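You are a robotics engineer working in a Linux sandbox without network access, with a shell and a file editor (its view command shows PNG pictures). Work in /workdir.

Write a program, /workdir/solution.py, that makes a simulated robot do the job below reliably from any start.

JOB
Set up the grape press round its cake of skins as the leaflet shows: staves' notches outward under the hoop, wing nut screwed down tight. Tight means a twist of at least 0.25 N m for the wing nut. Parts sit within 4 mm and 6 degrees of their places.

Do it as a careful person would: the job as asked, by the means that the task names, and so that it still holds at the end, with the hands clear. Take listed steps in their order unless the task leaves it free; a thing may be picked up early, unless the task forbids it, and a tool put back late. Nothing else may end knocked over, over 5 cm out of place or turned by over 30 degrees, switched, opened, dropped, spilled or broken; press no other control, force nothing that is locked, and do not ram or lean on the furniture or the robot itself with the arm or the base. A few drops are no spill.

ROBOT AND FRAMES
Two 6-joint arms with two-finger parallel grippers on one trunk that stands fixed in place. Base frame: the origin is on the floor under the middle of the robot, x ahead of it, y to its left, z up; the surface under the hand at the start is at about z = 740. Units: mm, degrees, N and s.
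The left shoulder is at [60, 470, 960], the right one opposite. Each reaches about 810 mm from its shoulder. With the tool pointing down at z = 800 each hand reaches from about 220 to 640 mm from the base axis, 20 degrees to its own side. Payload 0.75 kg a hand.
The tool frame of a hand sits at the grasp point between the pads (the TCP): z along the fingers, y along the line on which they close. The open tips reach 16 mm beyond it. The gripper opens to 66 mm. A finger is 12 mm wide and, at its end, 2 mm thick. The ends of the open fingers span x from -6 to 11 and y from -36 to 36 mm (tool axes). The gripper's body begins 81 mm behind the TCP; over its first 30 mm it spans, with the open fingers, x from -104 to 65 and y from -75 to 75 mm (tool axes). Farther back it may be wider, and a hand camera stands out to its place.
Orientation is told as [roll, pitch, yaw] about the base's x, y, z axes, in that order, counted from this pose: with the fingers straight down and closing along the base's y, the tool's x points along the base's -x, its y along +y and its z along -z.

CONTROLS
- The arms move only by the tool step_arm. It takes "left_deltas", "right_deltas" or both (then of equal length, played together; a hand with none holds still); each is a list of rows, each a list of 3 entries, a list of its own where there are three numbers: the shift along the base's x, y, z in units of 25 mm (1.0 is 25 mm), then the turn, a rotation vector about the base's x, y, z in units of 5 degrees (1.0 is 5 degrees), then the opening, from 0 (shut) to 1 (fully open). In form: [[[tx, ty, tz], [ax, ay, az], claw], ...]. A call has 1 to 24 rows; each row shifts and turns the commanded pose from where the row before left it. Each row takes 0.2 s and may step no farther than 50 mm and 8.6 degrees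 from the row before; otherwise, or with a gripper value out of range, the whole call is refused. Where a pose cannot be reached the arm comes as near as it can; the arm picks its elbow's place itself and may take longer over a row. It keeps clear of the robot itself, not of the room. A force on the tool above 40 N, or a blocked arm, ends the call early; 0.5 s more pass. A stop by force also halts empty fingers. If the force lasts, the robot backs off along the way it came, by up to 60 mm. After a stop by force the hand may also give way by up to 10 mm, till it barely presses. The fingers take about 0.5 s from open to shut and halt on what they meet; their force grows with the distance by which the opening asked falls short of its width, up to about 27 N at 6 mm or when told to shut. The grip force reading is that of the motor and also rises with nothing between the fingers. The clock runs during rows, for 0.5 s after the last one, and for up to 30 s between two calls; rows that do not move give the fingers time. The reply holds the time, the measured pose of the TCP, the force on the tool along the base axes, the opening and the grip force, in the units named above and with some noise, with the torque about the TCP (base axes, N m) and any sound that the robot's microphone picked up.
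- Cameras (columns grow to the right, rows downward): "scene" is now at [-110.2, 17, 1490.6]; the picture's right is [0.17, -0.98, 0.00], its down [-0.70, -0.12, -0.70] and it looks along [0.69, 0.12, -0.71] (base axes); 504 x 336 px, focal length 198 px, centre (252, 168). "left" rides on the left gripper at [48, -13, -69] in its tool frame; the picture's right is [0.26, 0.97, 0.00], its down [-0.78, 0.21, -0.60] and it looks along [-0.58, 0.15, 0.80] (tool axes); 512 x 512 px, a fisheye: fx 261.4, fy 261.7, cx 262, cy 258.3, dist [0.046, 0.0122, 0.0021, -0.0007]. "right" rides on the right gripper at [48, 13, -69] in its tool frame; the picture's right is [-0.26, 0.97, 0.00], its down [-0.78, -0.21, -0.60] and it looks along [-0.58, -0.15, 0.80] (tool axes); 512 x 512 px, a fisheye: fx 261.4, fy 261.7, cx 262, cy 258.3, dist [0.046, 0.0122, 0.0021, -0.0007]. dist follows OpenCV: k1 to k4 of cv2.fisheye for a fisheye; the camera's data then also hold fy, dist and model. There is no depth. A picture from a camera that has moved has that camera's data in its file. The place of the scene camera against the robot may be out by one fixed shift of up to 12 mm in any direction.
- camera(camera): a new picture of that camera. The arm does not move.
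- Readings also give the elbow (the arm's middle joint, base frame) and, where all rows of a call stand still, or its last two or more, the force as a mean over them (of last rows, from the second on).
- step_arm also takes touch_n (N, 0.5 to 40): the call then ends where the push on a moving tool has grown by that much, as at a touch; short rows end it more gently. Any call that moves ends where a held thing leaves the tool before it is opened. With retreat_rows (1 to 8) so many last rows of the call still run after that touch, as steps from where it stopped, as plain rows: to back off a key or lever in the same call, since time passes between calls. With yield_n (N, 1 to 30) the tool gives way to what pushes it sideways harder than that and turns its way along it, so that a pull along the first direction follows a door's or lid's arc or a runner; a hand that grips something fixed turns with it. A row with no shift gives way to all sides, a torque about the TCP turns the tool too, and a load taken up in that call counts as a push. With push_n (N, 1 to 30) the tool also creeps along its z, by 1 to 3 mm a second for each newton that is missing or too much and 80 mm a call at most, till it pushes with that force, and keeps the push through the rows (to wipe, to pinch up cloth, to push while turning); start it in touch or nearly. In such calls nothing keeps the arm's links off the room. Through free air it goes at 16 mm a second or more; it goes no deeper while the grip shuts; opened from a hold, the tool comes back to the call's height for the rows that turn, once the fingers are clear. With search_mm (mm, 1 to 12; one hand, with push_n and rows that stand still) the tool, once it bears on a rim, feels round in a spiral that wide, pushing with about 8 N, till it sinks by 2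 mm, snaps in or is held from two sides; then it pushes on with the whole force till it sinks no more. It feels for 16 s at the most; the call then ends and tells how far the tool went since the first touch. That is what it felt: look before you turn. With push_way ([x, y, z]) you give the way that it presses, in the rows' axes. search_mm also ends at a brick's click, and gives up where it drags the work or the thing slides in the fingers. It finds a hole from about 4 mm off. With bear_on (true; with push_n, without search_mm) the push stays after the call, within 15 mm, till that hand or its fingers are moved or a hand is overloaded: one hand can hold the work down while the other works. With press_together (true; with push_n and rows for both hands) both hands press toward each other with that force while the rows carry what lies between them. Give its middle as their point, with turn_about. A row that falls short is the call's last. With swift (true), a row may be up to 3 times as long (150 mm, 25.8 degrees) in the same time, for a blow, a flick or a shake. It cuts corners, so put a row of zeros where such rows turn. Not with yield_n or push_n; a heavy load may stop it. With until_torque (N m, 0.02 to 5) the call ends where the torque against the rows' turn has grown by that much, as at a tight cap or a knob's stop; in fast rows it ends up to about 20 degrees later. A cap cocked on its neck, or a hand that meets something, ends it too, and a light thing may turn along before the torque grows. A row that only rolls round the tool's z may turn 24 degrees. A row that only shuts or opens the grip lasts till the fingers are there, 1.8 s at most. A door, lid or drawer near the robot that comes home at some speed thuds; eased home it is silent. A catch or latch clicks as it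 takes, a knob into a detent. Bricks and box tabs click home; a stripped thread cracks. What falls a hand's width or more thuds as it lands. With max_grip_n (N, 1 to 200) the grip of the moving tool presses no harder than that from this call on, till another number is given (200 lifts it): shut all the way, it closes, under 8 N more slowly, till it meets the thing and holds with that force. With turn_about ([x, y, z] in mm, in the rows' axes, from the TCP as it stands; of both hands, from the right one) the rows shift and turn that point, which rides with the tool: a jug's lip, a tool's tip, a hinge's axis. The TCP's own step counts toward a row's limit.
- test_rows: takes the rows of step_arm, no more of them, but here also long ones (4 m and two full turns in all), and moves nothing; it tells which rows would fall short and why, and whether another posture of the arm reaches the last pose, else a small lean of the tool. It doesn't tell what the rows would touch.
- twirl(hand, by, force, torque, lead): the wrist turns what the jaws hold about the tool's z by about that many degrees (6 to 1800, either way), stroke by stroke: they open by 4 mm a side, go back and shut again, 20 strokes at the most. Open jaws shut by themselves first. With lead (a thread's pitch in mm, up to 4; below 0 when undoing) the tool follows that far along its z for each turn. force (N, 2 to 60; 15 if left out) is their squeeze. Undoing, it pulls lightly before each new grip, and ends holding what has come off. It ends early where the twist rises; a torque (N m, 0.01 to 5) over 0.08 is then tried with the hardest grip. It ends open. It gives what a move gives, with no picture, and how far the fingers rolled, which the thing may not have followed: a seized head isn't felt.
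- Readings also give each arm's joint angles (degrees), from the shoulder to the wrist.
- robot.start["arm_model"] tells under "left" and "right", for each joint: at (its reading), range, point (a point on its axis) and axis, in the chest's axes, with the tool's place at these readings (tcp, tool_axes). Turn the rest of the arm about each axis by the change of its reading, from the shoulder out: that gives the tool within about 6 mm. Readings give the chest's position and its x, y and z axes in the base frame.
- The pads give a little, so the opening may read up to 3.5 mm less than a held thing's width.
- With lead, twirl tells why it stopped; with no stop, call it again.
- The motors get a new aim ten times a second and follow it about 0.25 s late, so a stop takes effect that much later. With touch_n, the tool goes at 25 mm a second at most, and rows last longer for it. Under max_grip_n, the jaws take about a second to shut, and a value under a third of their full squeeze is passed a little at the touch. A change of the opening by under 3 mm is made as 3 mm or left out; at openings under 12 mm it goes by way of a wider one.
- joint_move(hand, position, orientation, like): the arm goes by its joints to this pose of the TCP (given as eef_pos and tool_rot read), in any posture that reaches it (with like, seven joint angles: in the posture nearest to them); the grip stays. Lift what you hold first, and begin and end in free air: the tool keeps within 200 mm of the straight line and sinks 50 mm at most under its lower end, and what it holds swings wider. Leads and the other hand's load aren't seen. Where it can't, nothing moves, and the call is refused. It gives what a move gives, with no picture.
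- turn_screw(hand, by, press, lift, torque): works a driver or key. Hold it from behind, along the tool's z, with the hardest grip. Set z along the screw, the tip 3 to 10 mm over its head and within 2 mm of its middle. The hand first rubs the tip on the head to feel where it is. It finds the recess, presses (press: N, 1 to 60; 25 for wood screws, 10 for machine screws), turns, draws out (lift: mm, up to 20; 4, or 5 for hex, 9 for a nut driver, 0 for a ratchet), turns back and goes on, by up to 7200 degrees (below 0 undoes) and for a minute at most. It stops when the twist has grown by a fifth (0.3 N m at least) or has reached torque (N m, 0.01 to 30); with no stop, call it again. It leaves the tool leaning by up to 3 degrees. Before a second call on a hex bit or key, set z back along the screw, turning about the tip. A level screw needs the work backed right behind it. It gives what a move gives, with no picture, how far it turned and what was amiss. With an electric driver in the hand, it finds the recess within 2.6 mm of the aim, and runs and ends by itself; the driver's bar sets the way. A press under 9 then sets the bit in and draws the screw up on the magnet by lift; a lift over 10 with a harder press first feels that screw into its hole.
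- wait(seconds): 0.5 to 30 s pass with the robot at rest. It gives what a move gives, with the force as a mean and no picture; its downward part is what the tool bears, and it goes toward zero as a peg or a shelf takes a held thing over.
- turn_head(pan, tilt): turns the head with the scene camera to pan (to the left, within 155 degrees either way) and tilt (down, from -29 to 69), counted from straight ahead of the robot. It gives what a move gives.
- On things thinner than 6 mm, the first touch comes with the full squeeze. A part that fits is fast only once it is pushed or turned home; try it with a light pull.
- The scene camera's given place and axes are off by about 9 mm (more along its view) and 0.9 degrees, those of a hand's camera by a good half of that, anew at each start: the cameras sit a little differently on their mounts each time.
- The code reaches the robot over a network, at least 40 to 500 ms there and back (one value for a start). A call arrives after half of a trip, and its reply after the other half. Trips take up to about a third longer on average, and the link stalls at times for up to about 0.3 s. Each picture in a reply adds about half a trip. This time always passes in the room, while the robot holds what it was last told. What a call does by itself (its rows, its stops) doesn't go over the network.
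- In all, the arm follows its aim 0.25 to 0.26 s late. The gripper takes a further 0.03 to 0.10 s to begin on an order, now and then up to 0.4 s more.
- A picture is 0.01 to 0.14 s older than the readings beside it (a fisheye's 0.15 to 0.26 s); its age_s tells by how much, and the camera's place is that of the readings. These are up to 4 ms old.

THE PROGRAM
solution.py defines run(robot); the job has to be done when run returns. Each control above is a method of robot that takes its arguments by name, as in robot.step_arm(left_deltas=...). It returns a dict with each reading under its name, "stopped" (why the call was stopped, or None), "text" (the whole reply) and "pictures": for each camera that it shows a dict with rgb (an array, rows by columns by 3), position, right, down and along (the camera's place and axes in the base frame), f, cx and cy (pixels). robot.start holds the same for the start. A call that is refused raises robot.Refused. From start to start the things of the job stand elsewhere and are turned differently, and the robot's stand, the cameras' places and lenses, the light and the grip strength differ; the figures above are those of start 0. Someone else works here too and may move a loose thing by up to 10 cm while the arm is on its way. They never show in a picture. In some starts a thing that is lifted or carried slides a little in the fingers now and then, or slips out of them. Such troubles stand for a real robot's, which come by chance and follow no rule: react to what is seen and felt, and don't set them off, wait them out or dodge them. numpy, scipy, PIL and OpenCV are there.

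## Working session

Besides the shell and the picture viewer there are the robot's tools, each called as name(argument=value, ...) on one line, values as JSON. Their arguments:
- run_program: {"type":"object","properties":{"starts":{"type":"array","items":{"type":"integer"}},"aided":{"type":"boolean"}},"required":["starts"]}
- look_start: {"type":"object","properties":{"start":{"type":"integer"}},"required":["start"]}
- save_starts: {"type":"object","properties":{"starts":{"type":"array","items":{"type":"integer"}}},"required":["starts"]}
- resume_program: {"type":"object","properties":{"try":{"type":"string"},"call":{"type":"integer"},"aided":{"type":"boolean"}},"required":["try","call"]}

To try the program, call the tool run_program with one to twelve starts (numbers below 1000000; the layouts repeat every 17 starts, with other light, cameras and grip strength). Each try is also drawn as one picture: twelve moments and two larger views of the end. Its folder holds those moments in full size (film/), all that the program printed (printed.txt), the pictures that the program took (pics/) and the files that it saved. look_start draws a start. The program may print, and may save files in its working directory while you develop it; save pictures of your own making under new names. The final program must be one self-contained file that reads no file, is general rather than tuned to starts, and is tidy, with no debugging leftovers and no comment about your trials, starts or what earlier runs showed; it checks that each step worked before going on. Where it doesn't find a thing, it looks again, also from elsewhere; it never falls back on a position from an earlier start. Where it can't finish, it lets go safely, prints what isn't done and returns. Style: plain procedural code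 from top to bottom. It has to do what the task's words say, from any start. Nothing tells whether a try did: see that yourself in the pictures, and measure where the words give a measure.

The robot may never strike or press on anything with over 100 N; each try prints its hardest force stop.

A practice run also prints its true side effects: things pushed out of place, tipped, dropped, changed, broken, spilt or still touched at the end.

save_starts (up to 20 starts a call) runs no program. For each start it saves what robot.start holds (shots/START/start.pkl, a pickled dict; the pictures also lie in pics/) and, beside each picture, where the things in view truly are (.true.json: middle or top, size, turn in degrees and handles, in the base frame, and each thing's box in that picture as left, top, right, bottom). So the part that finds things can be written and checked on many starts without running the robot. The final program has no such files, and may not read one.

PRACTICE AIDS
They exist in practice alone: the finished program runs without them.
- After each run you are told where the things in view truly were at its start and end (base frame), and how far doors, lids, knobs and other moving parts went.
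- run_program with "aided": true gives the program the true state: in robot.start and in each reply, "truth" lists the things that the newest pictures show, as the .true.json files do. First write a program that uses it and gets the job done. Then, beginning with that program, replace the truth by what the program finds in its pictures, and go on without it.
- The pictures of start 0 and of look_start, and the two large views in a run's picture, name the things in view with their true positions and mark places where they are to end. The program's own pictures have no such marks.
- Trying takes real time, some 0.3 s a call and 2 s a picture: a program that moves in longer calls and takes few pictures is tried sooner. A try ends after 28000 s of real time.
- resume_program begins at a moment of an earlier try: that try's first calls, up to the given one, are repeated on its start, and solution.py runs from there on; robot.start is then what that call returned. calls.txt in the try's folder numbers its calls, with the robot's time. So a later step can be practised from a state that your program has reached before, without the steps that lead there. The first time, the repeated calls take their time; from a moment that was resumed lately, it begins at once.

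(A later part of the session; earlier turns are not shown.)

```bash
cd /workdir; cat src/c_filter.py src/e_motion.py src/f_clear.py
```

```text
# ------------------------------------------------------------------ arm geometry

UPPER_ARM, FOREARM, HAND = np.array([59.6, 0, 300]), 300.0, 199.7
REACH = 597.0
JOINT_LOW = np.array([-120, -100, 15, -110, 10, -168])
JOINT_HIGH = np.array([120, 68, 160, 110, 119, 168])


def joint_frames(arm, q):
    """The frames of the six joints and of the tool at these joint angles."""
    steps = [((0, 0, 0), 2), ((0, 0, 0), 1), (UPPER_ARM, 1), ((0, 0, FOREARM), 2),
             ((0, 0, 0), 1), ((0, 0, 0), 2)]
    frames = [pose(arm.shoulder)]
    for (shift, axis), angle in zip(steps, q * arm.signs):
        frames.append(frames[-1] @ pose(shift, angle * np.eye(3)[axis]))
    return frames[1:] + [frames[-1] @ pose((0, 0, HAND))]


def tool_at(arm, q):
    return joint_frames(arm, q)[-1]


def wrist_of(arm, T):
    return T[..., :3, 3] - HAND * T[..., :3, 2] - arm.shoulder


def joints_for(arm, T):
    """The joint angles, elbow up, for one tool pose or an array of them."""
    x, y, z = np.moveaxis(wrist_of(arm, T), -1, 0)
    upper, crook = norm(UPPER_ARM), np.arctan2(UPPER_ARM[0], UPPER_ARM[2])
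    cosine = (x * x + y * y + z * z - upper ** 2 - FOREARM ** 2) / (2 * upper * FOREARM)
    bend = np.arccos(np.clip(cosine, -1, 1))
    swivel = np.arctan2(y, x)
    lift = np.arctan2(np.hypot(x, y), z) - crook - np.arctan2(
        FOREARM * np.sin(bend), upper + FOREARM * np.cos(bend))
    c, s = np.cos(swivel), np.sin(swivel)
    C, S = np.cos(lift + bend + crook), np.sin(lift + bend + crook)
    forearm = np.stack([np.stack(row, -1) for row in (
        (c * C, s * C, -S), (-s, c, 0 * c), (c * S, s * S, C))], -2)
    M = forearm @ T[..., :3, :3]
    return arm.signs * np.degrees(np.stack([
        swivel, lift, bend + crook, np.arctan2(M[..., 1, 2], M[..., 0, 2]),
        np.arccos(np.clip(M[..., 2, 2], -1, 1)), np.arctan2(M[..., 2, 1], -M[..., 2, 0])], -1))


def reachable(arm, T, reach=REACH):
    q = joints_for(arm, T) - arm.offsets
    within = ((q > JOINT_LOW) & (q < JOINT_HIGH)).all(-1)
    return within & (norm(wrist_of(arm, T), axis=-1) < reach)


# ------------------------------------------------------------------ what is where

OFFSET_SPREAD = np.array([2.0, 2.0, 3.0, 3.5, 3.5, 3.0])
PLAY_SPREAD = np.array([0.15, 0.25, 0.3, 0.4, 0.4, 0.4])
MOUNT_SPREAD = np.array([3.5, 3.5, 5.0, 0.35, 0.35, 0.35])


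def new_unknowns(spread):
    """Adds six unknowns to the filter and gives their place in it."""
    n = len(world.cov)
    world.cov = np.pad(world.cov, (0, 6))
    world.cov[n:, n:] = np.diag(np.square(spread))
    return slice(n, n + 6)


def new_thing(sort, frame, parent=None, spread=np.zeros(6)):
    return SimpleNamespace(at=new_unknowns(spread), kind=sort, frame=frame, parent=parent,
                           misses=0, sightings=0, visits=0, facing=0)


def is_arm(thing):
    return hasattr(thing, "shoulder")


def true_joints(arm):
    return arm.read + arm.offsets + arm.play


def where(thing):
    """The pose of an arm's tool, a camera or a part in the base frame."""
    if is_arm(thing):
        return tool_at(thing, true_joints(thing))
    return thing.frame if thing.parent is None else where(thing.parent) @ thing.frame


def middle_of(thing):
    return apply(where(thing), thing.kind.middle)


def adjoint(T):
    """Carries a small shift and turn from the frame T to the outer frame."""
    A = np.zeros((6, 6))
    A[:3, :3] = A[3:, 3:] = T[:3, :3]
    A[:3, 3:] = np.radians(np.cross(T[:3, 3], T[:3, :3].T).T)
    return A


def sway(thing):
    """How each unknown of the filter moves the thing, in the base frame."""
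    G = np.zeros((6, len(world.cov)))
    if is_arm(thing):
        frames = joint_frames(thing, true_joints(thing))
        axes = [adjoint(F)[:, 3 + axis] for F, axis in zip(frames, (2, 1, 1, 2, 1, 2))]
        G[:, thing.at] = G[:, thing.play_at] = np.transpose(axes) * thing.signs
        return G
    G[:, thing.at] = adjoint(where(thing))
    return G if thing.parent is None else G + sway(thing.parent)


def sway_in_view(thing, camera):
    return adjoint(inv(where(thing))) @ (sway(thing) - sway(camera))


def upright_spread(sort, T, spread):
    """A covariance in the thing's frame from spreads along the base's axes."""
    A = adjoint(inv(T) @ pose(apply(T, sort.middle)))
    return A @ np.diag(np.square(spread)) @ A.T


def doubt_of(thing, spread):
    return upright_spread(thing.kind, where(thing), spread)


def loosen(thing, spread):
    world.cov[thing.at, thing.at] += doubt_of(thing, spread)


def put(thing, T, parent, spread):
    """Forgets where the thing was: it is now at about T and goes with the parent."""
    thing.parent, thing.misses = parent, 0
    thing.frame = T if parent is None else inv(where(parent)) @ T
    world.cov[thing.at] = world.cov[:, thing.at] = 0
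    loosen(thing, spread)


def absorb(thing, camera, fit):
    """Updates the filter with the fit of a thing to a picture."""
    G = sway_in_view(thing, camera)
    PG = world.cov @ G.T
    gain = PG @ inv(np.eye(6) + fit.weight @ G @ PG)
    change = gain @ (fit.weight @ gap(inv(where(thing)) @ where(camera) @ fit.view) + fit.pull)
    world.cov -= gain @ fit.weight @ PG.T
    world.cov = (world.cov + world.cov.T) / 2
    for arm in world.arms:
        arm.offsets = arm.offsets + change[arm.at]
        arm.play = arm.play + change[arm.play_at]
    for each in world.things + [arm.camera for arm in world.arms]:
        each.frame = each.frame @ nudge(change[each.at])


def fade_play(arm):
    """The part of the joints' errors that goes with the posture fades as the arm moves."""
    keep = 0.97 * np.exp(-norm(arm.read - arm.read_at_picture) / 50)
    arm.read_at_picture = arm.read
    arm.play = keep * arm.play
    world.cov[arm.play_at] *= keep
    world.cov[:, arm.play_at] *= keep
    world.cov[arm.play_at, arm.play_at] += (1 - keep ** 2) * np.diag(PLAY_SPREAD ** 2)


# ------------------------------------------------------------------ moving

OPEN = 66.0
FRICTION = np.array([0.12, 0.72, 0.4, 0.15, 0.15, 0.15])
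JITTER = np.array([0.1, 0.15, 0.22, 0.35, 0.25, 0.4])


def read_pose(reply, side):
    roll, pitch, yaw = reply[side + "_tool_rot"]
    return pose(reply[side + "_eef_pos"], (0, 0, yaw)) @ spin(y=pitch) @ spin(x=roll) @ spin(y=180)


def take_readings(reply):
    for arm in world.arms:
        arm.read = joints_for(arm, read_pose(reply, arm.side))
        arm.width = reply[arm.side + "_grip_width"]


def new_arm(side, start):
    """An arm at its start. Its lag is how far the joints rest from their command."""
    sign = -1 if side == "left" else 1
    tool, shot = read_pose(start, side), start["pictures"][side]
    lens = np.eye(4)
    lens[:3] = np.transpose([shot["right"], shot["down"], shot["along"], shot["position"]])
    arm = SimpleNamespace(
        side=side, shoulder=np.array([60, -470 * sign, 960.0]),
        signs=np.array([sign, 1, 1, sign, 1, sign]), offsets=np.zeros(6), play=np.zeros(6),
        at=new_unknowns(OFFSET_SPREAD), play_at=new_unknowns(PLAY_SPREAD), way=np.zeros(6),
        command=pointing(tool[:3, 3] + 7 * UP, 0), opening=OPEN, white=None, held=None,
        adrift=False, knows_press=False)
    arm.read = arm.read_at_picture = joints_for(arm, tool)
    arm.lag, arm.friction = arm.read - joints_for(arm, arm.command), FRICTION
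    arm.lag_cov = np.array([np.diag([1, (friction / 4) ** 2]) for friction in FRICTION])
    arm.camera = new_thing(None, nudge(gap(inv(tool) @ lens)), arm, MOUNT_SPREAD)
    return arm


def row_to(arm, command):
    shift = command[:3, 3] - arm.command[:3, 3]
    turn = gap(command @ inv(arm.command))[3:]
    count = int(max(norm(shift) / 48, norm(turn) / 8.4)) + 1
    arm.command = command
    return [[(shift / count / 25).tolist(), (turn / count / 5).tolist(), arm.opening / OPEN]] * count


def send(arm, rows, **options):
    """Plays rows on one arm and tells why they were stopped, if they were."""
    for first in range(0, len(rows), 24):
        reply = world.robot.step_arm(**{arm.side + "_deltas": rows[first:first + 24]}, **options)
        take_readings(reply)
        world.reply = reply
        if reply["stopped"] or arm.side + " hand out of reach" in reply["text"]:
            arm.command, arm.adrift = tool_at(arm, arm.read - arm.lag), True
            arm.way = np.zeros(6)
            return reply["stopped"] or "out of reach"
    return None


def learn_lag(arm, trail, shift):
    """Improves each joint's lag and friction from how far it trails its command."""
    surprise = trail - arm.lag + arm.friction * arm.way
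    telling = (shift * arm.way > 0.15) | (surprise * arm.way < 0) | (np.abs(surprise) > 2 * arm.friction)
    slope = np.c_[np.ones(6), -arm.way]
    spread = np.einsum("jab,jb->ja", arm.lag_cov, slope)
    gain = telling[:, None] * spread / ((slope * spread).sum(1) + JITTER ** 2)[:, None]
    arm.lag, arm.friction = arm.lag + gain[:, 0] * surprise, arm.friction + gain[:, 1] * surprise
    arm.lag_cov = arm.lag_cov - gain[:, :, None] * spread[:, None]


def follow(arm, path, free=True, **options):
    """Leads the arm through true joint angles, allowing for its joints' sag and friction."""
    before = last = arm.read
    command, rows = joints_for(arm, arm.command), []
    for q in path:
        aim = q - arm.offsets - arm.play
        moving = np.abs(aim - last) > 0.06
        arm.way = np.where(moving, np.sign(aim - last), arm.way)
        command = np.where(moving, aim - arm.lag + arm.friction * arm.way, command)
        last = np.where(moving, aim, last)
        rows += row_to(arm, tool_at(arm, command))
    stopped = send(arm, rows + row_to(arm, arm.command), **options)
    shift = arm.read - before
    arm.lag_cov[:, 0, 0] += (0.012 * norm(shift)) ** 2 + (JITTER / 4) ** 2
    if free and not stopped:
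        if arm.adrift and norm(shift) > 3:
            command = arm.read - arm.lag + arm.friction * arm.way
            arm.command, arm.adrift = tool_at(arm, command), False
        learn_lag(arm, arm.read - command, shift)
    return stopped


def straight(arm, A, B, pace):
    """Joint angles along the straight way from A to B, a pace apart."""
    far = max(norm(B[:3, 3] - A[:3, 3]) / pace, norm(gap(inv(A) @ B)[3:]) / min(7, pace / 3))
    return [joints_for(arm, between(A, B, share)) for share in np.linspace(0, 1, int(far) + 2)[1:]]


def glide(arm, goal, pace=12, **options):
    return follow(arm, straight(arm, where(arm), goal, pace), **options)


def settle(arm, goal, slack=1.0, point=(0, 0, 0), weights=(1, 1, 1)):
    """Goes to a pose near by, and corrects until the point of the tool is within the slack."""
    for _ in range(5):
        here = where(arm)
        off = norm((apply(goal, point) - apply(here, point)) * weights)
        if off < slack and norm(gap(inv(here) @ goal)[3:]) < max(0.7, slack / 2):
            return True
        if glide(arm, goal):
            return False
    return False


def set_opening(arm, opening, **options):
    arm.opening = float(np.clip(opening, 0, OPEN))
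    return send(arm, row_to(arm, arm.command) * 3, **options)


# ------------------------------------------------------------------ keeping clear

FAR, OVERHEAD = 30.0, 115.0
FINGER_POINTS = np.vstack([skin(fingertips(0)[0], 5)] + [skin(s, 10) for s in finger_roots(0)[:2]])
BODY_POINTS = np.vstack([skin(solid, 16) for solid in HAND_BODY])


def hand_points(opening):
    finger = FINGER_POINTS + [0, opening / 2, 0]
    return np.vstack([finger, finger * [1, -1, 1], BODY_POINTS])


def scene_without(*left_out):
    """The kinds and poses of the things that are not in a hand."""
    return [(thing.kind, where(thing)) for thing in world.things
            if not is_arm(thing.parent) and not any(thing is other for other in left_out)]


def distance_to(sort, points):
    distance = np.full(len(points), FAR)
    for solid in sort.solids:
        apart = outside(solid, points)
        if sort is HOOP and solid.holes:
            hole = solid.holes[0]
            apart = np.maximum(apart, (hole.offsets - points @ hole.normals.T)[:, :-2].min(1))
        distance = np.minimum(distance, apart)
    return distance


def clearance(points, tools, scene, floor=0.0):
    """How far points of the tool keep from the scene at each pose; those behind count less."""
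    swept = points @ tools[:, :3, :3].transpose(0, 2, 1) + tools[:, None, :3, 3]
    worth = 1 / np.clip(1 + (10 - points[:, 2]) / 50, 1, 2.5)
    low, high = swept.min(1), swept.max(1)
    room = ((swept[..., 2] - TABLE) * worth).min(1)
    room = np.minimum(room + floor * (room > 0.5), FAR / 2.5)
    for sort, T in scene + [(PLATFORM, np.eye(4))]:
        cloud = apply(T, sort.cloud)
        a, b = cloud.min(0) - FAR, cloud.max(0) + FAR
        rows = np.flatnonzero(((high > a) & (low < b)).all(1) & (room > 0))
        i, j = np.nonzero(((swept[rows] > a) & (swept[rows] < b)).all(2))
        np.minimum.at(room, rows[i], distance_to(sort, apply(inv(T), swept[rows[i], j])) * worth[j])
    return room


def height_of(points, tools):
    """How high over the table the lowest of these points is at each pose."""
    return (tools[:, 2, :3] @ points.T).min(1) + tools[:, 2, 3] - TABLE


def forearm_clear(arm, tools):
    """Whether the forearm keeps off the spindle at these tool poses."""
    swivel, lift = np.moveaxis(np.radians(joints_for(arm, tools) * arm.signs)[..., :2], -1, 0)
    lift = lift + np.arctan2(UPPER_ARM[0], UPPER_ARM[2])
    elbow = norm(UPPER_ARM) * np.stack(
        [np.sin(lift) * np.cos(swivel), np.sin(lift) * np.sin(swivel), np.cos(lift)], -1)
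    along = wrist_of(arm, tools) - elbow
    top = apply(where(world.base), (0, 0, SPINDLE_TOP)) - arm.shoulder - elbow
    share = np.clip((top * along).sum(-1, keepdims=True) / FOREARM ** 2, 0, 1)
    return norm(top - share * along, axis=-1) > 55


def strain(arm, tools):
    """A cost that grows toward the limits of the arm and is endless beyond them."""
    q = joints_for(arm, tools) - arm.offsets
    spare = np.minimum(q - JOINT_LOW, JOINT_HIGH - q)
    reach = norm(wrist_of(arm, tools), axis=-1)
    cost = np.square(np.maximum(1 - spare / 25, 0)).sum(-1) * 2 + np.maximum(reach / 60 - 8.7, 0) ** 2
    return np.where((spare.min(-1) > 3) & (reach < REACH - 5) & forearm_clear(arm, tools), cost, np.inf)


def carried_points(arm):
    points = hand_points(arm.width)
    if arm.held is None:
        return points
    return np.vstack([points, apply(arm.held.frame, arm.held.kind.marks)])


def joint_steps(corners, pace=4.0):
    """Joint angles from corner to corner, slower at both ends."""
    corners = np.array(corners)
    run = np.r_[0, np.cumsum(np.abs(np.diff(corners, axis=0) * [2, 2, 1.5, 1, 1, 0.6]).max(1))]
    share = np.linspace(0, 1, int(run[-1] / pace / 1.3) + 3)[1:]
    share -= 0.6 * np.sin(2 * np.pi * share) / (2 * np.pi)
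    return np.transpose([np.interp(share * run[-1], run, column) for column in corners.T])


def detour(arm, T):
    """Joint angles for some pose above T and nearer to the shoulder."""
    while True:
        inward = (arm.shoulder - T[:3, 3]) * [1, 1, 0] * world.dice.uniform(0, 0.55) ** 2
        shift = inward + world.dice.normal(0, 25, 3) + world.dice.uniform(30, 190) * UP
        via = moved(T, shift) @ pose(turn=world.dice.normal(0, 8, 3))
        if reachable(arm, via) or world.dice.random() < 0.02:
            return np.clip(joints_for(arm, via), JOINT_LOW + arm.offsets, JOINT_HIGH + arm.offsets)


def route(arm, goal):
    """The shortest of many ways that keeps well clear of everything, and if it can, above it."""
    here, start, end = where(arm), true_joints(arm), joints_for(arm, goal)
    points, scene = carried_points(arm), scene_without()
    ways = [[start, end]]
    for _ in range(30):
        first, last = detour(arm, here), detour(arm, goal)
        ways += [[start, first, end], [start, last, end], [start, first, last, end]]
    ends = np.array([here, goal])
    given, heights = clearance(points, ends, scene), height_of(points, ends)
    best, least = None, np.inf
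    for steps in sorted(map(joint_steps, ways), key=len):
        tools = np.array([tool_at(arm, q) for q in steps])
        away = tools[:, None, :3, 3] - ends[:, :3, 3]
        high = np.minimum((heights - 15 + norm(away[..., :2], axis=2)).min(1), OVERHEAD)
        fault = max((high - height_of(points, tools)).max(), 0) / 25
        if fault < least and forearm_clear(arm, tools).all():
            needed = np.minimum((given - 1 + norm(away, axis=2) / 12).min(1), FAR / 2.5 - 0.1)
            lack = max((needed - clearance(points, tools, scene)).max(), 0)
            if lack < 3 and fault + lack < least:
                best, least = steps, fault + lack
    return best


def travel(arm, goal):
    """Takes the arm to a pose by a clear way, and tells whether it got there."""
    steps = route(arm, goal)
    return steps is not None and not follow(arm, steps)


def park(arm):
    spot = pointing((250, np.sign(arm.shoulder[1]) * 440, 1090), 0)
    return norm((where(arm) - spot)[:3, 3]) < 40 or travel(arm, spot)
```

```bash
cd /workdir; cat src/g_plan.py src/h_look.py src/i_handle.py
```

```text
# ------------------------------------------------------------------ choosing grips

PAD = np.array([3.0, 0.0, 10.5])
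HOVER = 45.0


def grips(sites, azimuth, width, most_lean=60, cost=0.0, step=10):
    """Grips with level jaws at these sites, leaning about the line on which they close."""
    return [SimpleNamespace(tool=pointing(site, azimuth + flip, lean) @ pose(-PAD), width=width,
                            cost=cost + (lean / 45) ** 2 + (lean < -5) * 0.5 + off, least_room=1.5)
            for site, off in sites for flip in (0, 180)
            for lean in range(-most_lean, most_lean + 1, step)]


STAVE.grips = (
    grips([((-2.5, y, 91.5), abs(y) / 25) for y in (-8, 0, 8)], 90, 7)
    + grips([((0, 0, 70), 1)], 90, 12, 130, cost=2)
    + grips([((-2.5, 0, 88), 0), ((-3, 0, 70), 0.5), ((3, 0, 70), 0.5)], 0, 38, 130, cost=1))
STAVE_PUSHES = grips([((16, 0, 102), 0)], 90, 44)
HOOP.grips = [grip for side in (45, 90, 135) for grip in
              grips([(apply(spin(z=side), (65, 0, 11)), 0)], side + 90, 4.8, 40, step=5)]
BOARD.grips = grips([((26, y, 25), abs(y) / 30) for y in (-24, -12, 0, 12, 24)], 90, 14)
BLOCK.grips = grips([((x, 0, 12), (x / 30) ** 2) for x in (-32, -22, -12, 0, 12, 22, 32)], 0, 24)
PLATE.grips = grips([((0, 0, 15.5), 0)], 0, 34, 50, step=5)
NUT.grips = grips([((0, 0, 11), 0)], 0, 32.2, 50, step=5)


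def turned(sort, T, angle):
    """The pose T, turned about the upright through the thing's middle."""
    axis = pose(apply(T, sort.middle))
    return axis @ spin(z=angle) @ inv(axis) @ T


def grip_strain(frame, choices, lift):
    """For each arm and grip, the cost of holding a thing at this frame and above it."""
    tools = frame @ np.array([grip.tool for grip in choices])
    return np.array([np.maximum(strain(arm, tools), strain(arm, raised(tools, lift)))
                     for arm in world.arms])


def grip_costs(frame, choices, scene, play, lift=HOVER, own=()):
    """The same, with a cost for nearness to other things when the jaws have this play."""
    least = min(grip.least_room for grip in choices)
    cost = grip_strain(frame, choices, lift)
    tools = frame @ np.array([grip.tool for grip in choices])
    widths = np.array([grip.width for grip in choices])
    for width in set(widths):
        points = hand_points(min(width + play, OPEN))
        which = np.flatnonzero((widths == width) & np.isfinite(cost).any(0))
        room = np.where(clearance(points, tools[which], list(own), FAR) > 0.8, FAR, -FAR)
        for height in (0, 14, 30, HOVER):
            left = room > least
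            room[left] = np.minimum(room[left], clearance(
                points, raised(tools[which[left]], height), scene, floor=8))
        cost[:, which] += np.where(room > least, 8 / np.maximum(room, 1), np.inf)
    return cost


def pick_options(thing):
    """For each arm and grip, the least cost of taking the thing, and the turn that gives it."""
    sort, T = thing.kind, where(thing)
    turns = {0: 0}
    if sort is PLATE:
        turns = dict.fromkeys(range(0, 360, 15), 0)
    elif sort is HOOP:
        turns[180] = 0
    elif T[2, 2] > 0.9 and T[2, 3] < TABLE + 2.5:
        turns.update({-15: 1.5, 15: 1.5, -30: 4, 30: 4})
    scene = scene_without(thing)
    costs = np.array([extra + grip_costs(turned(sort, T, angle), sort.grips, scene,
                                         22 + abs(angle) * (extra > 0) / 2, own=[(sort, T)])
                      for angle, extra in turns.items()])
    return costs.min(0) + [grip.cost for grip in sort.grips], np.array(list(turns))[costs.argmin(0)]


def resting_spots(sort, scene):
    """Free places on the table where a thing could be set down, at several yaws."""
    grid = np.mgrid[max(world.table_edge + 55, 260):620:30, -330:331:30].reshape(2, -1).T
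    clouds = np.vstack([apply(T, other.cloud[::6]) for other, T in scene])
    clouds = clouds[clouds[:, 2] < TABLE + 130, :2]
    room = np.array([norm(clouds - spot, axis=1).min() for spot in grid])
    spread = norm((sort.cloud - sort.middle)[:, :2], axis=1).max()
    level = moved(sort.rests[0], -sort.middle * [1, 1, 0])
    return [pose((*spot, TABLE), (0, 0, yaw)) @ level
            for spot in grid[room > spread + 14] for yaw in range(0, 360, 20)]


def best_stopover(sort, choices, before, after, scene):
    """Where to set a thing down, so that it can be taken again in a grip that suits its seat."""
    first = np.flatnonzero(np.isfinite(before).any(0))
    second = np.flatnonzero(np.isfinite(after).any(0))
    if not len(first) or not len(second):
        return None
    before, given = before[:, first], [choices[i] for i in first]
    after = after[:, second] + [sort.grips[i].cost for i in second]
    wanted = [sort.grips[i] for i in second]
    spots = resting_spots(sort, scene)
    hopes = [(before + grip_strain(spot, given, HOVER)).min()
             + (after + grip_strain(spot, wanted, HOVER)).min() for spot in spots]
    best = SimpleNamespace(cost=np.inf)
    for tried, index in enumerate(np.argsort(hopes)):
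        if hopes[index] + 1.3 >= best.cost or (tried > 25 and best.cost < np.inf) or tried > 300:
            break
        spot = spots[index]
        down = before + grip_costs(spot, given, scene, 14)
        cost = down.min() + (after + grip_costs(spot, wanted, scene, 22, own=[(sort, spot)])).min()
        cost += sum(other is STAVE and norm((T - spot)[:3, 3]) < 110 for other, T in scene) / 2
        if cost < best.cost:
            side, grip = np.unravel_index(down.argmin(), down.shape)
            best = SimpleNamespace(cost=cost, side=side, grip=first[grip], spot=spot)
    return best if best.cost < np.inf else None


def seat_costs(sort, seats, choices, leaving=None):
    """For each seat, arm and grip, the cost of bringing a thing there."""
    base, scene = where(world.base), scene_without(leaving)
    return np.array([grip_costs(raised(base @ seat, sort.short), choices, scene, 4,
                                sort.lift - sort.short) for seat in seats])


def plan_move(sort, seats):
    """Which loose thing of this kind to take, and how, to fill one of these seats."""
    after = seat_costs(sort, seats, sort.grips).min(0)
    plans = []
    for thing in things_of(sort):
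        if thing.parent is None:
            before, turns = pick_options(thing)
            side, grip = np.unravel_index((before + after).argmin(), before.shape)
            plans.append(SimpleNamespace(thing=thing, before=before, turns=turns, spot=None,
                                         cost=(before + after).min(), side=side, grip=grip))
    if min((plan.cost for plan in plans), default=0) > 11:
        for plan in sorted(plans, key=lambda plan: plan.before.min())[:2]:
            stop = best_stopover(sort, sort.grips, plan.before, after, scene_without(plan.thing))
            if stop and stop.cost + 5 < plan.cost:
                plan.cost, plan.side, plan.grip, plan.spot = stop.cost + 5, stop.side, stop.grip, stop.spot
    best = min(plans, key=lambda plan: plan.cost, default=None)
    if best is None or best.cost == np.inf:
        return None
    best.turn = best.turns[best.side, best.grip]
    best.arm, best.grip = world.arms[best.side], sort.grips[best.grip]
    return best


# ------------------------------------------------------------------ where the parts belong

STAVE_SEATS = [spin(z=45 * k) @ pose((SLOT_RADIUS, 0, SLOT_FLOOR)) for k in range(8)]
HOOP_SEAT = pose((0, 0, SLOT_FLOOR + 80), (0, 0, 90))
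BOARD_SEATS = [spin(z=yaw) @ pose((0.8, 0, CAKE_TOP)) for yaw in (90, -90)]
BLOCK_SEATS = [pose((x, 0, CAKE_TOP + 35), (0, 0, 90)) for x in (21.5, -21.5)]
PLATE_SEAT = pose((0, 0, CAKE_TOP + 59))
NUT_SEAT = pose((0, 0, SPINDLE_TOP - 3))
# How high above its seat a part first meets the press, how far it has to be lifted to come
# clear, where it is first brought, and how well it has to be lined up.
STAVE.lift, HOOP.short = 40, 25
HOOP.mouth, HOOP.lift, HOOP.approach, HOOP.slack = 22, 112, pose((0, 0, 112)), 1.5
BOARD.mouth, BOARD.lift, BOARD.approach, BOARD.slack = 30, 50, pose((22, 0, 50)), 1.0
BLOCK.mouth, BLOCK.lift, BLOCK.approach, BLOCK.slack = 6, 30, pose((0, 0, 82)), 1.0
PLATE.mouth, PLATE.lift, PLATE.approach, PLATE.slack = 44, 58, pose((0, 0, 58)), 0.8
NUT.mouth, NUT.lift, NUT.approach, NUT.slack = 3, 20, pose((0, 0, 20)), 0.8


def all_turns(seat, step):
    return [seat @ spin(z=yaw) for yaw in range(0, 360, step)]


# ------------------------------------------------------------------ looking about

# Hand poses for the first look round, high over the table: place, azimuth, lean.
FIRST_VIEWS = [((330, 250, 1060), -45, 10), ((250, 200, 1010), -80, 0), ((450, 280, 1030), -65, 20),
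               ((330, 130, 1060), -10, 15), ((300, 380, 1040), 0, 15)]
CELLS = np.mgrid[200:780:35, -620:621:35, TABLE + 15:TABLE + 16].reshape(3, -1).T


def visible(arm, tool, points, farthest, leaving=None):
    """Which of the points the arm's camera would see well from this tool pose."""
    to_camera = inv(tool @ arm.camera.frame)
    local = apply(to_camera, points)
    distance = norm(local, axis=1)
    scene = [(fingertips(OPEN) + finger_roots(OPEN), inv(arm.camera.frame)),
             (PLATFORM.solids, to_camera)]
    scene += [(thing.kind.solids, to_camera @ where(thing))
              for thing in world.things if thing is not leaving]
    unhidden = cast(scene, local / distance[:, None])[0] > distance - 15
    return unhidden & (local[:, 2] > 0.65 * distance) & (distance < farthest)


def find_press(pic):
    """Follows the press in the picture, and looks for it anew if it is not there."""
    base = world.base
    share = in_sight(pic, base, 600)
    if share < 0.1 or track(pic, base, [doubt_of(base, [4, 4, 0, 0, 0, 3])]) or share < 0.4:
        return True
    say('  PRESS NOT SEEN')#DEV
    return track(pic, base, [doubt_of(base, [15, 15, 0, 0, 0, 8])] * 3) or find_base(pic)


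def look_round(arm):
    """Takes a picture and brings everything that it shows up to date."""
    pic = take_picture(arm)
    if find_press(pic):
        take_stock(pic)
        world.unseen &= ~visible(arm, where(arm), CELLS, 380)
    return pic


def clear_the_way(arm):
    return all(park(other) for other in world.arms if other is not arm)


def look_at(points, thing=None, arms=None):
    """Takes a free hand's camera to where it sees most of the points, and looks."""
    middle, scene, views = points.mean(0), scene_without(), []
    for arm in arms or [arm for arm in world.arms if arm.held is None]:
        azimuths = heading(middle - arm.shoulder) + world.dice.uniform(-70, 70, 120)
        tools = np.array([
            pointing(middle, azimuth, world.dice.uniform(0, 60), world.dice.normal(0, 15))
            @ pose((0, 0, -world.dice.uniform(90, 260))) @ pose(turn=world.dice.normal(0, 10, 3))
            for azimuth in azimuths])
        tools = tools[(strain(arm, tools) < 1.5) & (height_of(hand_points(OPEN), tools) > OVERHEAD)]
        if len(tools):
            for tool in tools[clearance(hand_points(OPEN), tools, scene) > 11.9][:25]:
                share = visible(arm, tool, points, 400, thing).mean()
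                bother = norm(tool[:3, 3] - middle) + 0.15 * norm((tool - where(arm))[:3, 3])
                views.append((bother / 600 - share, arm, tool))
    for _, arm, tool in sorted(views, key=lambda view: view[0])[:3]:
        if clear_the_way(arm) and travel(arm, tool):
            set_opening(arm, OPEN)
            return look_round(arm)
    return None


def look_at_thing(thing):
    return look_at(apply(where(thing), thing.kind.cloud[::len(thing.kind.cloud) // 25]), thing)


def missing_kinds():
    return [sort for sort, count in STOCK if sort.grips and len(things_of(sort)) < count]


def doubtful_things():
    return [thing for thing in world.things if thing.kind.grips and thing.parent is None
            and (thing.sightings < 2 or (thing.kind is STAVE and thing.facing < SURE_OF_FACING))]


def complete_stock():
    """Looks closer at doubtful things and at unseen parts of the table, until all are found."""
    for _ in range(16):
        doubtful = [thing for thing in doubtful_things() if thing.visits < 2]
        if doubtful:
            doubtful[0].visits += 1
            look_at_thing(doubtful[0])
        elif missing_kinds():
            open_table = (CELLS[:, 0] > world.table_edge) & np.array(
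                [min(norm(cell - arm.shoulder) for arm in world.arms) < 790 for cell in CELLS])
            for leaflet in things_of(LEAFLET):
                open_table &= apply(inv(where(leaflet)), CELLS)[:, 0] < 0
            if (world.unseen & open_table).sum() < 12:
                world.unseen[:] = True
            cells = CELLS[world.unseen & open_table]
            near = norm(cells[:, None] - cells, axis=2) < 110
            group = near[(near.sum(1) * world.dice.uniform(0.7, 1, len(cells))).argmax()]
            look_at(cells[group])
        else:
            break
    return not missing_kinds()


def first_look():
    """Calibrates both hands against the press, and finds the parts."""
    for arm in world.arms:
        clear_the_way(arm)
        side, found = np.sign(arm.shoulder[1]), 0
        for place, azimuth, lean in FIRST_VIEWS:
            tool = pointing(np.array(place) * [1, side, 1], azimuth * side, lean)
            follow(arm, joint_steps([true_joints(arm), joints_for(arm, tool)]))
            if found >= 2:
                look_round(arm)
                continue
            pic = take_picture(arm)
            if not found:
                calibrate_mount(pic)
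            found += (found and track(pic, world.base)) or find_base(pic)
        arm.knows_press = found > 0
    return all(arm.knows_press for arm in world.arms) and complete_stock()


# ------------------------------------------------------------------ taking and setting down

def call_in_doubt(thing):
    """Has a loose thing looked at again before it is trusted."""
    thing.sightings, thing.visits = 1, 0
    world.unseen[:] = True


def still_there(pic, thing):
    """Measures a loose thing anew, and tells whether it is still about where it was."""
    before = where(thing)
    loosen(thing, [1.5, 1.5, 0.3, 0.2, 0.2, 1.5])
    if not track(pic, thing, [doubt_of(thing, [7, 7, 0.3, 0.2, 0.2, 8])]):
        call_in_doubt(thing)
        return False
    change = gap(inv(before) @ where(thing))
    return norm(change[:3]) < 12 and norm(change[3:]) < 15


def rise(arm, height):
    """Lifts the hand straight up, and toward the shoulder where the arm is too short for that."""
    inward = (arm.shoulder - where(arm)[:3, 3]) * [1, 1, 0]
    goals = [moved(where(arm), height * (UP + share * inward / norm(inward)))
             for share in (0, 0.15, 0.3, 0.6, 1)]
    return not glide(arm, next((goal for goal in goals if reachable(arm, goal)), goals[-1]), 8)


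def pick(plan):
    """Takes a thing as planned, and tells whether it is in the hand."""
    arm, thing, grip = plan.arm, plan.thing, plan.grip

    def goal(height):
        return raised(turned(thing.kind, where(thing), plan.turn) @ grip.tool, height)

    opening = grip.width + 22 + abs(plan.turn) * (thing.kind not in (PLATE, HOOP)) / 2
    clear_the_way(arm)
    set_opening(arm, min(opening, arm.opening))
    if not travel(arm, goal(HOVER)):
        return False
    set_opening(arm, opening)
    pic = take_picture(arm)
    if not (find_press(pic) and still_there(pic, thing)):
        return False
    settle(arm, goal(22), 2.5, PAD)
    if not still_there(take_picture(arm), thing):
        rise(arm, HOVER - 22)
        return False
    settle(arm, goal(5), 2, PAD)
    track(take_picture(arm), thing, [doubt_of(thing, [3, 3, 0.3, 0.2, 0.2, 3])])
    settle(arm, goal(0), 1.2, PAD)
    miss = gap(inv(where(arm)) @ goal(0)) * [1, 0, 1, 0, 1, 0]
    set_opening(arm, 0)
    set_opening(arm, 0)
    if not -4.5 < arm.width - grip.width < 2.5:
        set_opening(arm, grip.width + 22)
        rise(arm, HOVER)
        return False
    lift = HOVER if where(thing)[2, 3] < TABLE + 60 else thing.kind.lift
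    put(thing, where(arm) @ nudge(miss) @ inv(grip.tool), arm, [1.5, 1.5, 1.5, 2.5, 2.5, 2.5])
    arm.held, arm.grip = thing, grip
    return rise(arm, lift) and see_held(arm)


def slide_of(arm, size):
    """The covariance of a slide between the jaws, in the held thing's frame."""
    A = adjoint(inv(arm.held.frame) @ pose(PAD))
    return A @ np.diag(np.square([size, 0.15, size, 0.25, 2.5 * size, 0.25])) @ A.T


def see_held(arm, slide=0.3):
    """Measures the held thing and the press in one picture."""
    if arm.width < 2.5:
        return False
    pic = take_picture(arm)
    loosen(world.base, [0.3, 0.3, 0, 0, 0, 0.2])
    world.cov[arm.held.at, arm.held.at] += slide_of(arm, slide)
    seen = track(pic, arm.held, [slide_of(arm, 3)]) or track(pic, arm.held, [slide_of(arm, 9)] * 2)
    return find_press(pic) and seen


def held_grip(arm):
    return SimpleNamespace(tool=inv(arm.held.frame), width=arm.grip.width, cost=0, least_room=-1)


def tool_for(arm, place):
    """The tool pose that puts the held thing at this place of the press."""
    return where(world.base) @ place @ inv(arm.held.frame)


def error_from(arm, place):
    return gap(inv(where(world.base) @ place) @ where(arm.held))


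def align(arm, place, slack):
    """Brings the held thing to a place of the press, by sight."""
    for _ in range(4):
        settle(arm, tool_for(arm, place), slack, arm.held.frame[:3, 3], (1, 1, 0.5))
        if not see_held(arm):
            return False
        error = error_from(arm, place)
        if norm(error[:2]) < slack and abs(error[2]) < 2 * slack and norm(error[3:]) < 1 + slack / 2:
            break
    return True


def feed(arm, places, pace=1.5):
    """Leads the held thing slowly through places of the press, where it may touch."""
    tools = [where(arm)] + [tool_for(arm, place) for place in places]
    path = [q for A, B in zip(tools, tools[1:]) for q in straight(arm, A, B, pace)]
    return not follow(arm, path, free=False)


def let_go(arm, play):
    """Opens the jaws, as far as the play or the room allows, and lifts the hand off the thing."""
    thing, scene = arm.held, scene_without()
    tools = np.array([raised(where(arm), height) for height in (0, 15, 30)])
    while play > 6 and clearance(hand_points(arm.grip.width + play), tools, scene, 8).min() < 1.5:
        play -= 2
    put(thing, where(thing), None, [2, 2, 2, 2, 2, 2])
    arm.held = None
    set_opening(arm, arm.grip.width + play)
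    rise(arm, HOVER)
    return thing


def set_down(arm, spot):
    """Stands the held thing on the table, without pressing: a stave tips at a touch."""
    def goal(height):
        return raised(spot, height) @ inv(arm.held.frame)

    if not (travel(arm, goal(HOVER)) and see_held(arm)):
        return False
    settle(arm, goal(10), 2)
    see_held(arm)
    settle(arm, goal(2.2), 1.2, arm.held.frame[:3, 3])
    say('  before release',gap(inv(spot)@where(arm.held)),force(arm))#DEV
    thing = let_go(arm, 20)
    put(thing, spot, None, [3, 3, 0.3, 0.2, 0.2, 3])
    return still_there(take_picture(arm), thing)
```

```bash
cd /workdir; cat src/j_fit.py src/z_run.py dev/rec.py dev/t5.py
```

```text
# ------------------------------------------------------------------ fitting the parts

def cornered(seat, end, tilt, out, along, height):
    """A stave over its slot, tilted so that the outer corner at one end of its foot is lowest."""
    corner = pose((6, 19 * end, 0))
    lean = spin(x=-6 * end * tilt, y=4 * tilt)
    return seat @ pose((out, along * end, height)) @ corner @ lean @ inv(corner)


def stave_entries(arm, seat):
    """The ways of tilting a stave that the hand has room for, the best first."""
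    way = (where(world.base) @ seat)[:3, 3] - arm.shoulder
    ahead = 1 if way @ (where(world.base) @ seat)[:3, 1] > 0 else -1
    points, scene, entries = hand_points(arm.width), scene_without(), []
    for end, tilt in ((ahead, 1), (ahead, 0.6), (-ahead, 1), (-ahead, 0.6)):
        tools = np.array([tool_for(arm, cornered(seat, end, tilt, *place))
                          for place in ((-2, -6, 22), (4, -6, 11), (1, 1, 10))])
        if np.isfinite(strain(arm, tools)).all() and clearance(points, tools, scene).min() > 1:
            entries.append((end, tilt))
    return entries[:1] * 2 + entries[1:3] + [(ahead, 0)]


def insert_stave(arm, seat):
    """Dips a corner of the foot into the slot, slides it to the slot's corner and rights it."""
    if not (travel(arm, tool_for(arm, seat @ pose((12, 0, 40)))) and see_held(arm)):
        return False
    for end, tilt in stave_entries(arm, seat):
        def at(share, *place):
            return cornered(seat, end, share * tilt, *place)

        if not align(arm, at(1, -2, -6, 22) if tilt else raised(seat, 20), 1.8 if tilt else 0.6):
            return False
        if tilt:
            feed(arm, [at(1, -2, -6, 13), at(1, 4, -6, 12), at(1, -3, -6, 12), at(1, 4, -6, 11),
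                       at(1, 0, -5, 11)])
            f1=error_from(arm,at(1,0,0,0))[:3]#DEV
            feed(arm, [at(1, 1, 2.5, 10)])
            f2=error_from(arm,at(1,0,0,0))[:3]#DEV
        feed(arm, [at(0, 0, 1.5 * (tilt > 0), 8)])
        f3=error_from(arm,seat)[:3],force(arm)#DEV
        if error_from(arm, seat)[2] < 14:
            feed(arm, [at(0, 0, 0, 1)])
        felt = error_from(arm, seat)[2]
        seen = see_held(arm, 0.8)
        error = error_from(arm, seat)
        say('  entry',end,tilt,*((f1,f2) if tilt else ()),*f3,'felt',felt.round(1),seen,error[:3])#DEV
        if max(felt, error[2]) < 9 and norm(error[:2]) < 6 and arm.width > 2.5:
            return True
        glide(arm, raised(where(arm), 26 - felt), 3)
        if not see_held(arm, 0.8):
            return False
    return False


def lower_part(arm, seat):
    """Lines a part up over the mouth of its seat, eases it in, and lowers it the rest of the way."""
    sort = arm.held.kind
    entry = seat @ pose((-1.6 if sort is BOARD else 0, 0, 0))
    if not (travel(arm, tool_for(arm, seat @ sort.approach)) and see_held(arm)):
        return False
    for _ in range(4):
        if not align(arm, raised(entry, sort.mouth + 6), sort.slack):
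            return False
        say('  aligned',error_from(arm,seat),force(arm),gap(arm.held.frame@arm.grip.tool))#DEV
        for step, height in enumerate(np.linspace(sort.mouth - 7, -1, 2 + int(sort.mouth / 25))):
            feed(arm, [raised(seat if step else entry, height)])
            pre=error_from(arm,seat)[:3]#DEV
            if not see_held(arm, 0.8):
                return False
            error = error_from(arm, seat)
            say('  lower',round(height),pre,error,force(arm))#DEV
            if error[2] > height + 4:
                break
        else:
            if norm(error[:2]) < 3 and norm(error[3:]) < 4:
                return True
        feed(arm, [raised(entry, sort.mouth + 6)], 3)
    return False


def lower_hoop(arm, seat):
    """Sinks the hoop round the staves until only the side in the fingers is still at their tops."""
    if not (travel(arm, tool_for(arm, seat @ HOOP.approach)) and see_held(arm)):
        return False
    for _ in range(4):
        if not align(arm, raised(seat, HOOP.mouth + 7), HOOP.slack):
            return False
        say('  aligned',error_from(arm,seat),force(arm),gap(arm.held.frame@arm.grip.tool))#DEV
        tips = apply(inv(arm.held.frame), FINGER_POINTS)
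        side = arm.grip.tool[:3, 3] @ arm.grip.tool[:3, 1] * arm.grip.tool[:3, 1] / 65
        level = raised(seat, HOOP.mouth - max(tips[:, 2].min(), 0) + 2)
        sunk = level @ pose(62 * side, 6 * np.cross(side, UP)) @ pose(-62.4 * side)
        feed(arm, [level, sunk])
        if not see_held(arm, 0.8):
            return False
        say('  fed',error_from(arm,sunk))#DEV
        if error_from(arm, sunk)[2] < 4.5 and not align(arm, sunk, 1.0):
            return False
        error = error_from(arm, sunk)
        say('  sunk',tips[:,2].min().round(1),side,error,force(arm),gap(arm.held.frame@arm.grip.tool))#DEV
        if error[2] < 4.5 and norm(error[:2]) < 3.5:
            return True
        feed(arm, [raised(seat, HOOP.mouth + 7)], 3)
    return False


def is_seated(arm, thing, seat):
    """Looks whether a part lies in its seat; if no view shows it there, it counts as loose."""
    for attempt in range(3):
        put(thing, where(world.base) @ seat, world.base, [1, 1, 0.5, 1, 1, 1.5])
        pic = look_at_thing(thing) if attempt else take_picture(arm)
        if pic and find_press(pic) and track(pic, thing, [doubt_of(thing, [3, 3, 5, 4, 4, 5])] * 2):
            error = gap(inv(seat @ pose(thing.kind.middle)) @ thing.frame @ pose(thing.kind.middle))
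            say('  seated?',error,truth_of(thing))#DEV
            if norm(error[:2]) < 3.4 and abs(error[2]) < 3 and norm(error[3:]) < 5:
                level = pose((*error[:2], 0), (0, 0, error[5])) if thing.kind is not STAVE else np.eye(4)
                thing.seat = seat
                put(thing, where(world.base) @ seat @ pose(thing.kind.middle) @ level @ pose(-thing.kind.middle), world.base, [0.6, 0.6, 0.2, 0.4, 0.4, 0.8])
                return True
        say('  not seen in seat')#DEV
    put(thing, where(thing), None, [1, 1, 1, 1, 1, 1])
    call_in_doubt(thing)
    return False


def lean_of(stave):
    """How far the top of a seated stave leans inward."""
    return -apply(inv(stave.seat) @ stave.frame, (0, 0, 102))[0]


def measure_leans(arms):
    """Looks at the tops of the seated staves with these arms."""
    staves = things_of(STAVE)
    for stave in staves:
        world.cov[stave.at, stave.at] += np.diag(np.square([0.2, 0.2, 0, 0.5, 1.2, 0.3]))
    tops = np.array([apply(where(stave), (-4, 0, 102)) for stave in staves])
    for arm in arms:
        pic = look_at(tops, None, [arm])
        for stave in staves * bool(pic):
            track(pic, stave, [np.diag(np.square([0.2, 0.2, 0, 0.5, 1.5, 0.3]))])
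        say('  leans',np.array([lean_of(t) for t in sorted(staves,key=lambda t:heading(t.seat[:3,3]))]),true_leans())#DEV


def push_out(stave):
    """Presses the top of a leaning stave outward with the pad of one finger."""
    lean, seat = lean_of(stave), where(world.base) @ stave.seat
    start = seat @ pose((-lean - 3, 0, 0))
    costs = grip_costs(start, STAVE_PUSHES, scene_without(stave), 0) + [
        push.cost for push in STAVE_PUSHES]
    if costs.min() == np.inf:
        return None
    side, index = np.unravel_index(costs.argmin(), costs.shape)
    arm, push = world.arms[side], STAVE_PUSHES[index]

    def goal(out, height):
        return where(world.base) @ stave.seat @ pose((out, 0, height)) @ push.tool

    set_opening(arm, min(push.width, arm.opening))
    if not (clear_the_way(arm) and travel(arm, goal(-lean - 3, 30))):
        return None
    set_opening(arm, push.width)
    for height in (12, 0):
        find_press(take_picture(arm))
        settle(arm, goal(-lean - 3, height), 1.2, PAD)
    glide(arm, goal(0.6, 0), 1, free=False)
    say('  pushed',gap(inv(goal(0,0))@where(arm)),force(arm))#DEV
    glide(arm, goal(-3, 0), 3)
    rise(arm, 30)
    return arm


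def straighten_staves():
    """The hoop holds staves as it found them: pushes out those that would stop the boards."""
    measure_leans(world.arms)
    for _ in range(8):
        worst = max(things_of(STAVE), key=lean_of)
        arm = lean_of(worst) > 1.6 and push_out(worst)
        if not arm:
            break
        worst.frame = worst.seat
        measure_leans([arm])


def seat_for(arm, seats):
    """The seat that the held part can best be brought to in its present grip."""
    costs = seat_costs(arm.held.kind, seats, [held_grip(arm)])[:, world.arms.index(arm), 0]
    return seats[costs.argmin()] if costs.min() < np.inf else None


def stopover_for(arm, seats):
    """A place on the table from which the held part can be taken in a better grip."""
    sort = arm.held.kind
    before = np.array([[0 if other is arm else np.inf] for other in world.arms])
    after = seat_costs(sort, seats, sort.grips).min(0)
    return best_stopover(sort, [held_grip(arm)], before, after, scene_without())


def check_grip(arm):
    """Notices a part that has slipped out of the hand."""
    if arm.held is not None and arm.width < 2.5:
        say('  LOST')#DEV
        world.things.remove(arm.held)
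        arm.held, world.unseen[:] = None, True
        set_opening(arm, 20)
        rise(arm, HOVER)


def fill(sort, seats):
    """Gets a part of this kind into one of these seats, and tells whether it lies there."""
    plan = None
    for _ in range(6):
        for arm in world.arms:
            check_grip(arm)
        if plan is None or plan.arm.held is None:
            complete_stock()
            plan = plan_move(sort, seats)
            if plan is None:
                return False
            say(sort.name,plan.arm.side,plan.grip.width,'lean',np.degrees(np.arccos(-plan.grip.tool[2,2])).round(),'turn',plan.turn,'cost',round(plan.cost,1),'stop' if plan.spot is not None else '',middle_of(plan.thing))#DEV
            ok=(#DEV
            pick(plan)
            );say('  pick',ok,plan.arm.width,gap(plan.arm.held.frame@plan.grip.tool) if plan.arm.held else '',force(plan.arm))#DEV
            continue
        arm = plan.arm
        seat = seat_for(arm, seats) if plan.spot is None else None
        if seat is None:
            stop = stopover_for(arm, seats)
            if stop is None:
                return False
            ok=(#DEV
            set_down(arm, stop.spot)
            );say('  set down',ok,stop.spot[:2,3])#DEV
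        elif (insert_stave if sort is STAVE else lower_hoop if sort is HOOP else lower_part)(arm, seat):
            if is_seated(arm, let_go(arm, 6 if sort is HOOP else 12), seat):
                return True
    return False


def begin(robot):
    world.robot, world.cov, world.things = robot, np.zeros((0, 0)), []
    world.edge_votes, world.table_edge = 0, TABLE_AREA[0]
    world.unseen = np.ones(len(CELLS), bool)
    world.dice = np.random.default_rng(0)
    world.arms = [new_arm(side, robot.start) for side in ("left", "right")]
    take_readings(robot.start)
    world.base = new_thing(BASE, pose((450, 0, TABLE)), None, [150, 150, 0.3, 0.1, 0.1, 20])
    world.things.append(world.base)


import pickle,time,io,sys
np.set_printoptions(precision=1,suppress=True,linewidth=170)
KINDS={k.name:k for k in (BASE,STAVE,HOOP,BOARD,BLOCK,PLATE,NUT,RACK,LEAFLET,JUG)}
NAMES={'press base':BASE,'oak stave':STAVE,'iron hoop':HOOP,'half board':BOARD,'dark block':BLOCK,'pressure plate':PLATE,'wing nut':NUT,'stave holder':RACK}
def dump_world():
    f=io.BytesIO();p=pickle.Pickler(f);ids={id(k):n for n,k in KINDS.items()};p.persistent_id=lambda o:ids.get(id(o))
    p.dump({k:v for k,v in vars(world).items() if k not in('robot','reply')});return f.getvalue()
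def load_world(b):
    u=pickle.Unpickler(io.BytesIO(b));u.persistent_load=KINDS.get;vars(world).update(u.load())
class Recorder:
    def __init__(s,robot): s.r=robot;s.start=s.last=robot.start;s.Refused=robot.Refused;s.f=open('log.pkl','wb');s.n=s.t=0;s.truth=robot.start.get('truth');s.put('start',{},robot.start)
    def put(s,*e): pickle.dump(e,s.f);s.f.flush()
    def __getattr__(s,name):
        def call(**k):
            if s.n and hasattr(world,'arms'): s.put('world',{'n':s.n},dump_world() if s.prev=='camera' or name=='camera' else None)
            r=getattr(s.r,name)(**k);s.n+=1;s.prev=name;s.last=r if 'time' in r else s.last;s.t=s.last.get('time',0);s.truth=r.get('truth',s.truth)
            q=dict(r)
            if name!='camera': q['pictures']={}
            s.put(name,k,q);return r
        return call
def save(tag): open(f'ck_{tag}.pkl','wb').write(pickle.dumps((world.robot.n,dump_world())));say('checkpoint',tag)
def resume(robot,path):
    n,b=pickle.load(open('/workdir/runs/'+path,'rb'));load_world(b);world.robot=Recorder(robot);world.robot.n=n;world.robot.prev=None
    for a in world.arms:
        if not hasattr(a,'friction'): a.friction=FRICTION;a.lag_cov=np.array([np.diag([.1,(f/4)**2]) for f in FRICTION])
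def say(*a): print(f"[{world.robot.n} {world.robot.t:.0f}s]",*a,flush=True)
def force(arm): return np.array(world.robot.last[arm.side+'_contact_force'])
def truth_of(thing):
    c=[t for t in world.robot.truth or [] if NAMES.get(t['name']) is thing.kind];b=[t for t in world.robot.truth or [] if t['name']=='press base']
    if not c or not b: return None
    t=min(c,key=lambda t:norm(middle_of(thing)-t['centre']));return 'true-base',np.array(t['centre'])-b[0]['centre'][:2]-0 if 0 else np.array(t['centre'])-[*b[0]['centre'][:2],TABLE],t['yaw'],t['tilt'],'est',middle_of(thing)-where(world.base)[:3,3]
def compare(truth,things=None):
    out=[];free=list(things or world.things)
    for t in truth:
        k=NAMES.get(t['name']);c=[a for a in free if a.kind is k]
        a=min(c,key=lambda a:norm(middle_of(a)-t['centre']),default=None)
        if a is None or norm(middle_of(a)-t['centre'])>40: out.append(f"MISS {t['name']} {t['centre']}");continue
        free.remove(a);d=middle_of(a)-t['centre'];y=wrap(heading(where(a)[:3,0])-t['yaw'],k.turns) if k is not PLATE else 0
        out.append(f"{k.name[:2]}({d[0]:.0f},{d[1]:.0f},{y:.0f})"+("L" if where(a)[2,2]<.9 else "")+("?" if a.sightings<2 else "")+(f"f{a.facing:.0f}" if k is STAVE else ''))
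    return ' '.join(out+[f"{'EXTRA ' if a.kind in NAMES.values() and a.kind is not RACK else ''}{a.kind.name[:4]}{where(a)[:2,3].round()}#{a.sightings}" for a in free])
def true_press():
    T=world.robot.truth or [];b=[t for t in T if t['name']=='press base']
    if not b: return ''
    c=np.array(b[0]['centre'][:2]);R=spin(z=-wrap(b[0]['yaw'],90))[:2,:2];o=[f"base {c} {b[0]['yaw']} est{where(world.base)[:2,3]-c}"]
    for t in T:
        d=R@(t['centre'][:2]-c)
        if norm(d)<75 and t is not b[0]: o.append(f"{norm(d):.0f}/{t['tilt']}" if 'stave' in t['name'] else f"{t['name'].split()[-1]}({d[0]:.0f},{d[1]:.0f},{t['centre'][2]-740:.0f},{wrap(t['yaw']-b[0]['yaw'],90):.0f},{t['tilt']})")
    return ' '.join(o)
def true_leans():
    T=world.robot.truth or [];b=[t for t in T if t['name']=='press base']
    if not b: return ''
    c=np.array(b[0]['centre'][:2]);R=spin(z=-wrap(b[0]['yaw'],90))[:2,:2]
    S=sorted([(wrap(heading(R@(t['centre'][:2]-c))-10),norm(t['centre'][:2]-c),t['tilt']) for t in T if 'stave' in t['name'] and 'oak' in t['name']])
    return ' '.join(f"{61-r:.1f}/{t}" for a,r,t in S)
def run(robot):
    resume(robot,'027_start19/ck_hoop.pkl')
    for t in things_of(STAVE): t.seat=t.frame=min(STAVE_SEATS,key=lambda s:norm(s-t.frame))
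    straighten_staves();say(true_press())
    for tag,sort,seats in [(f'bo{i}',BOARD,[s]) for i,s in enumerate(BOARD_SEATS)]+[(f'bl{i}',BLOCK,all_turns(s,180)) for i,s in enumerate(BLOCK_SEATS)]+[('plate',PLATE,all_turns(PLATE_SEAT,20))]:
        if not fill(sort,seats): say('FAILED');return
        save(tag)
    say(true_press())
```

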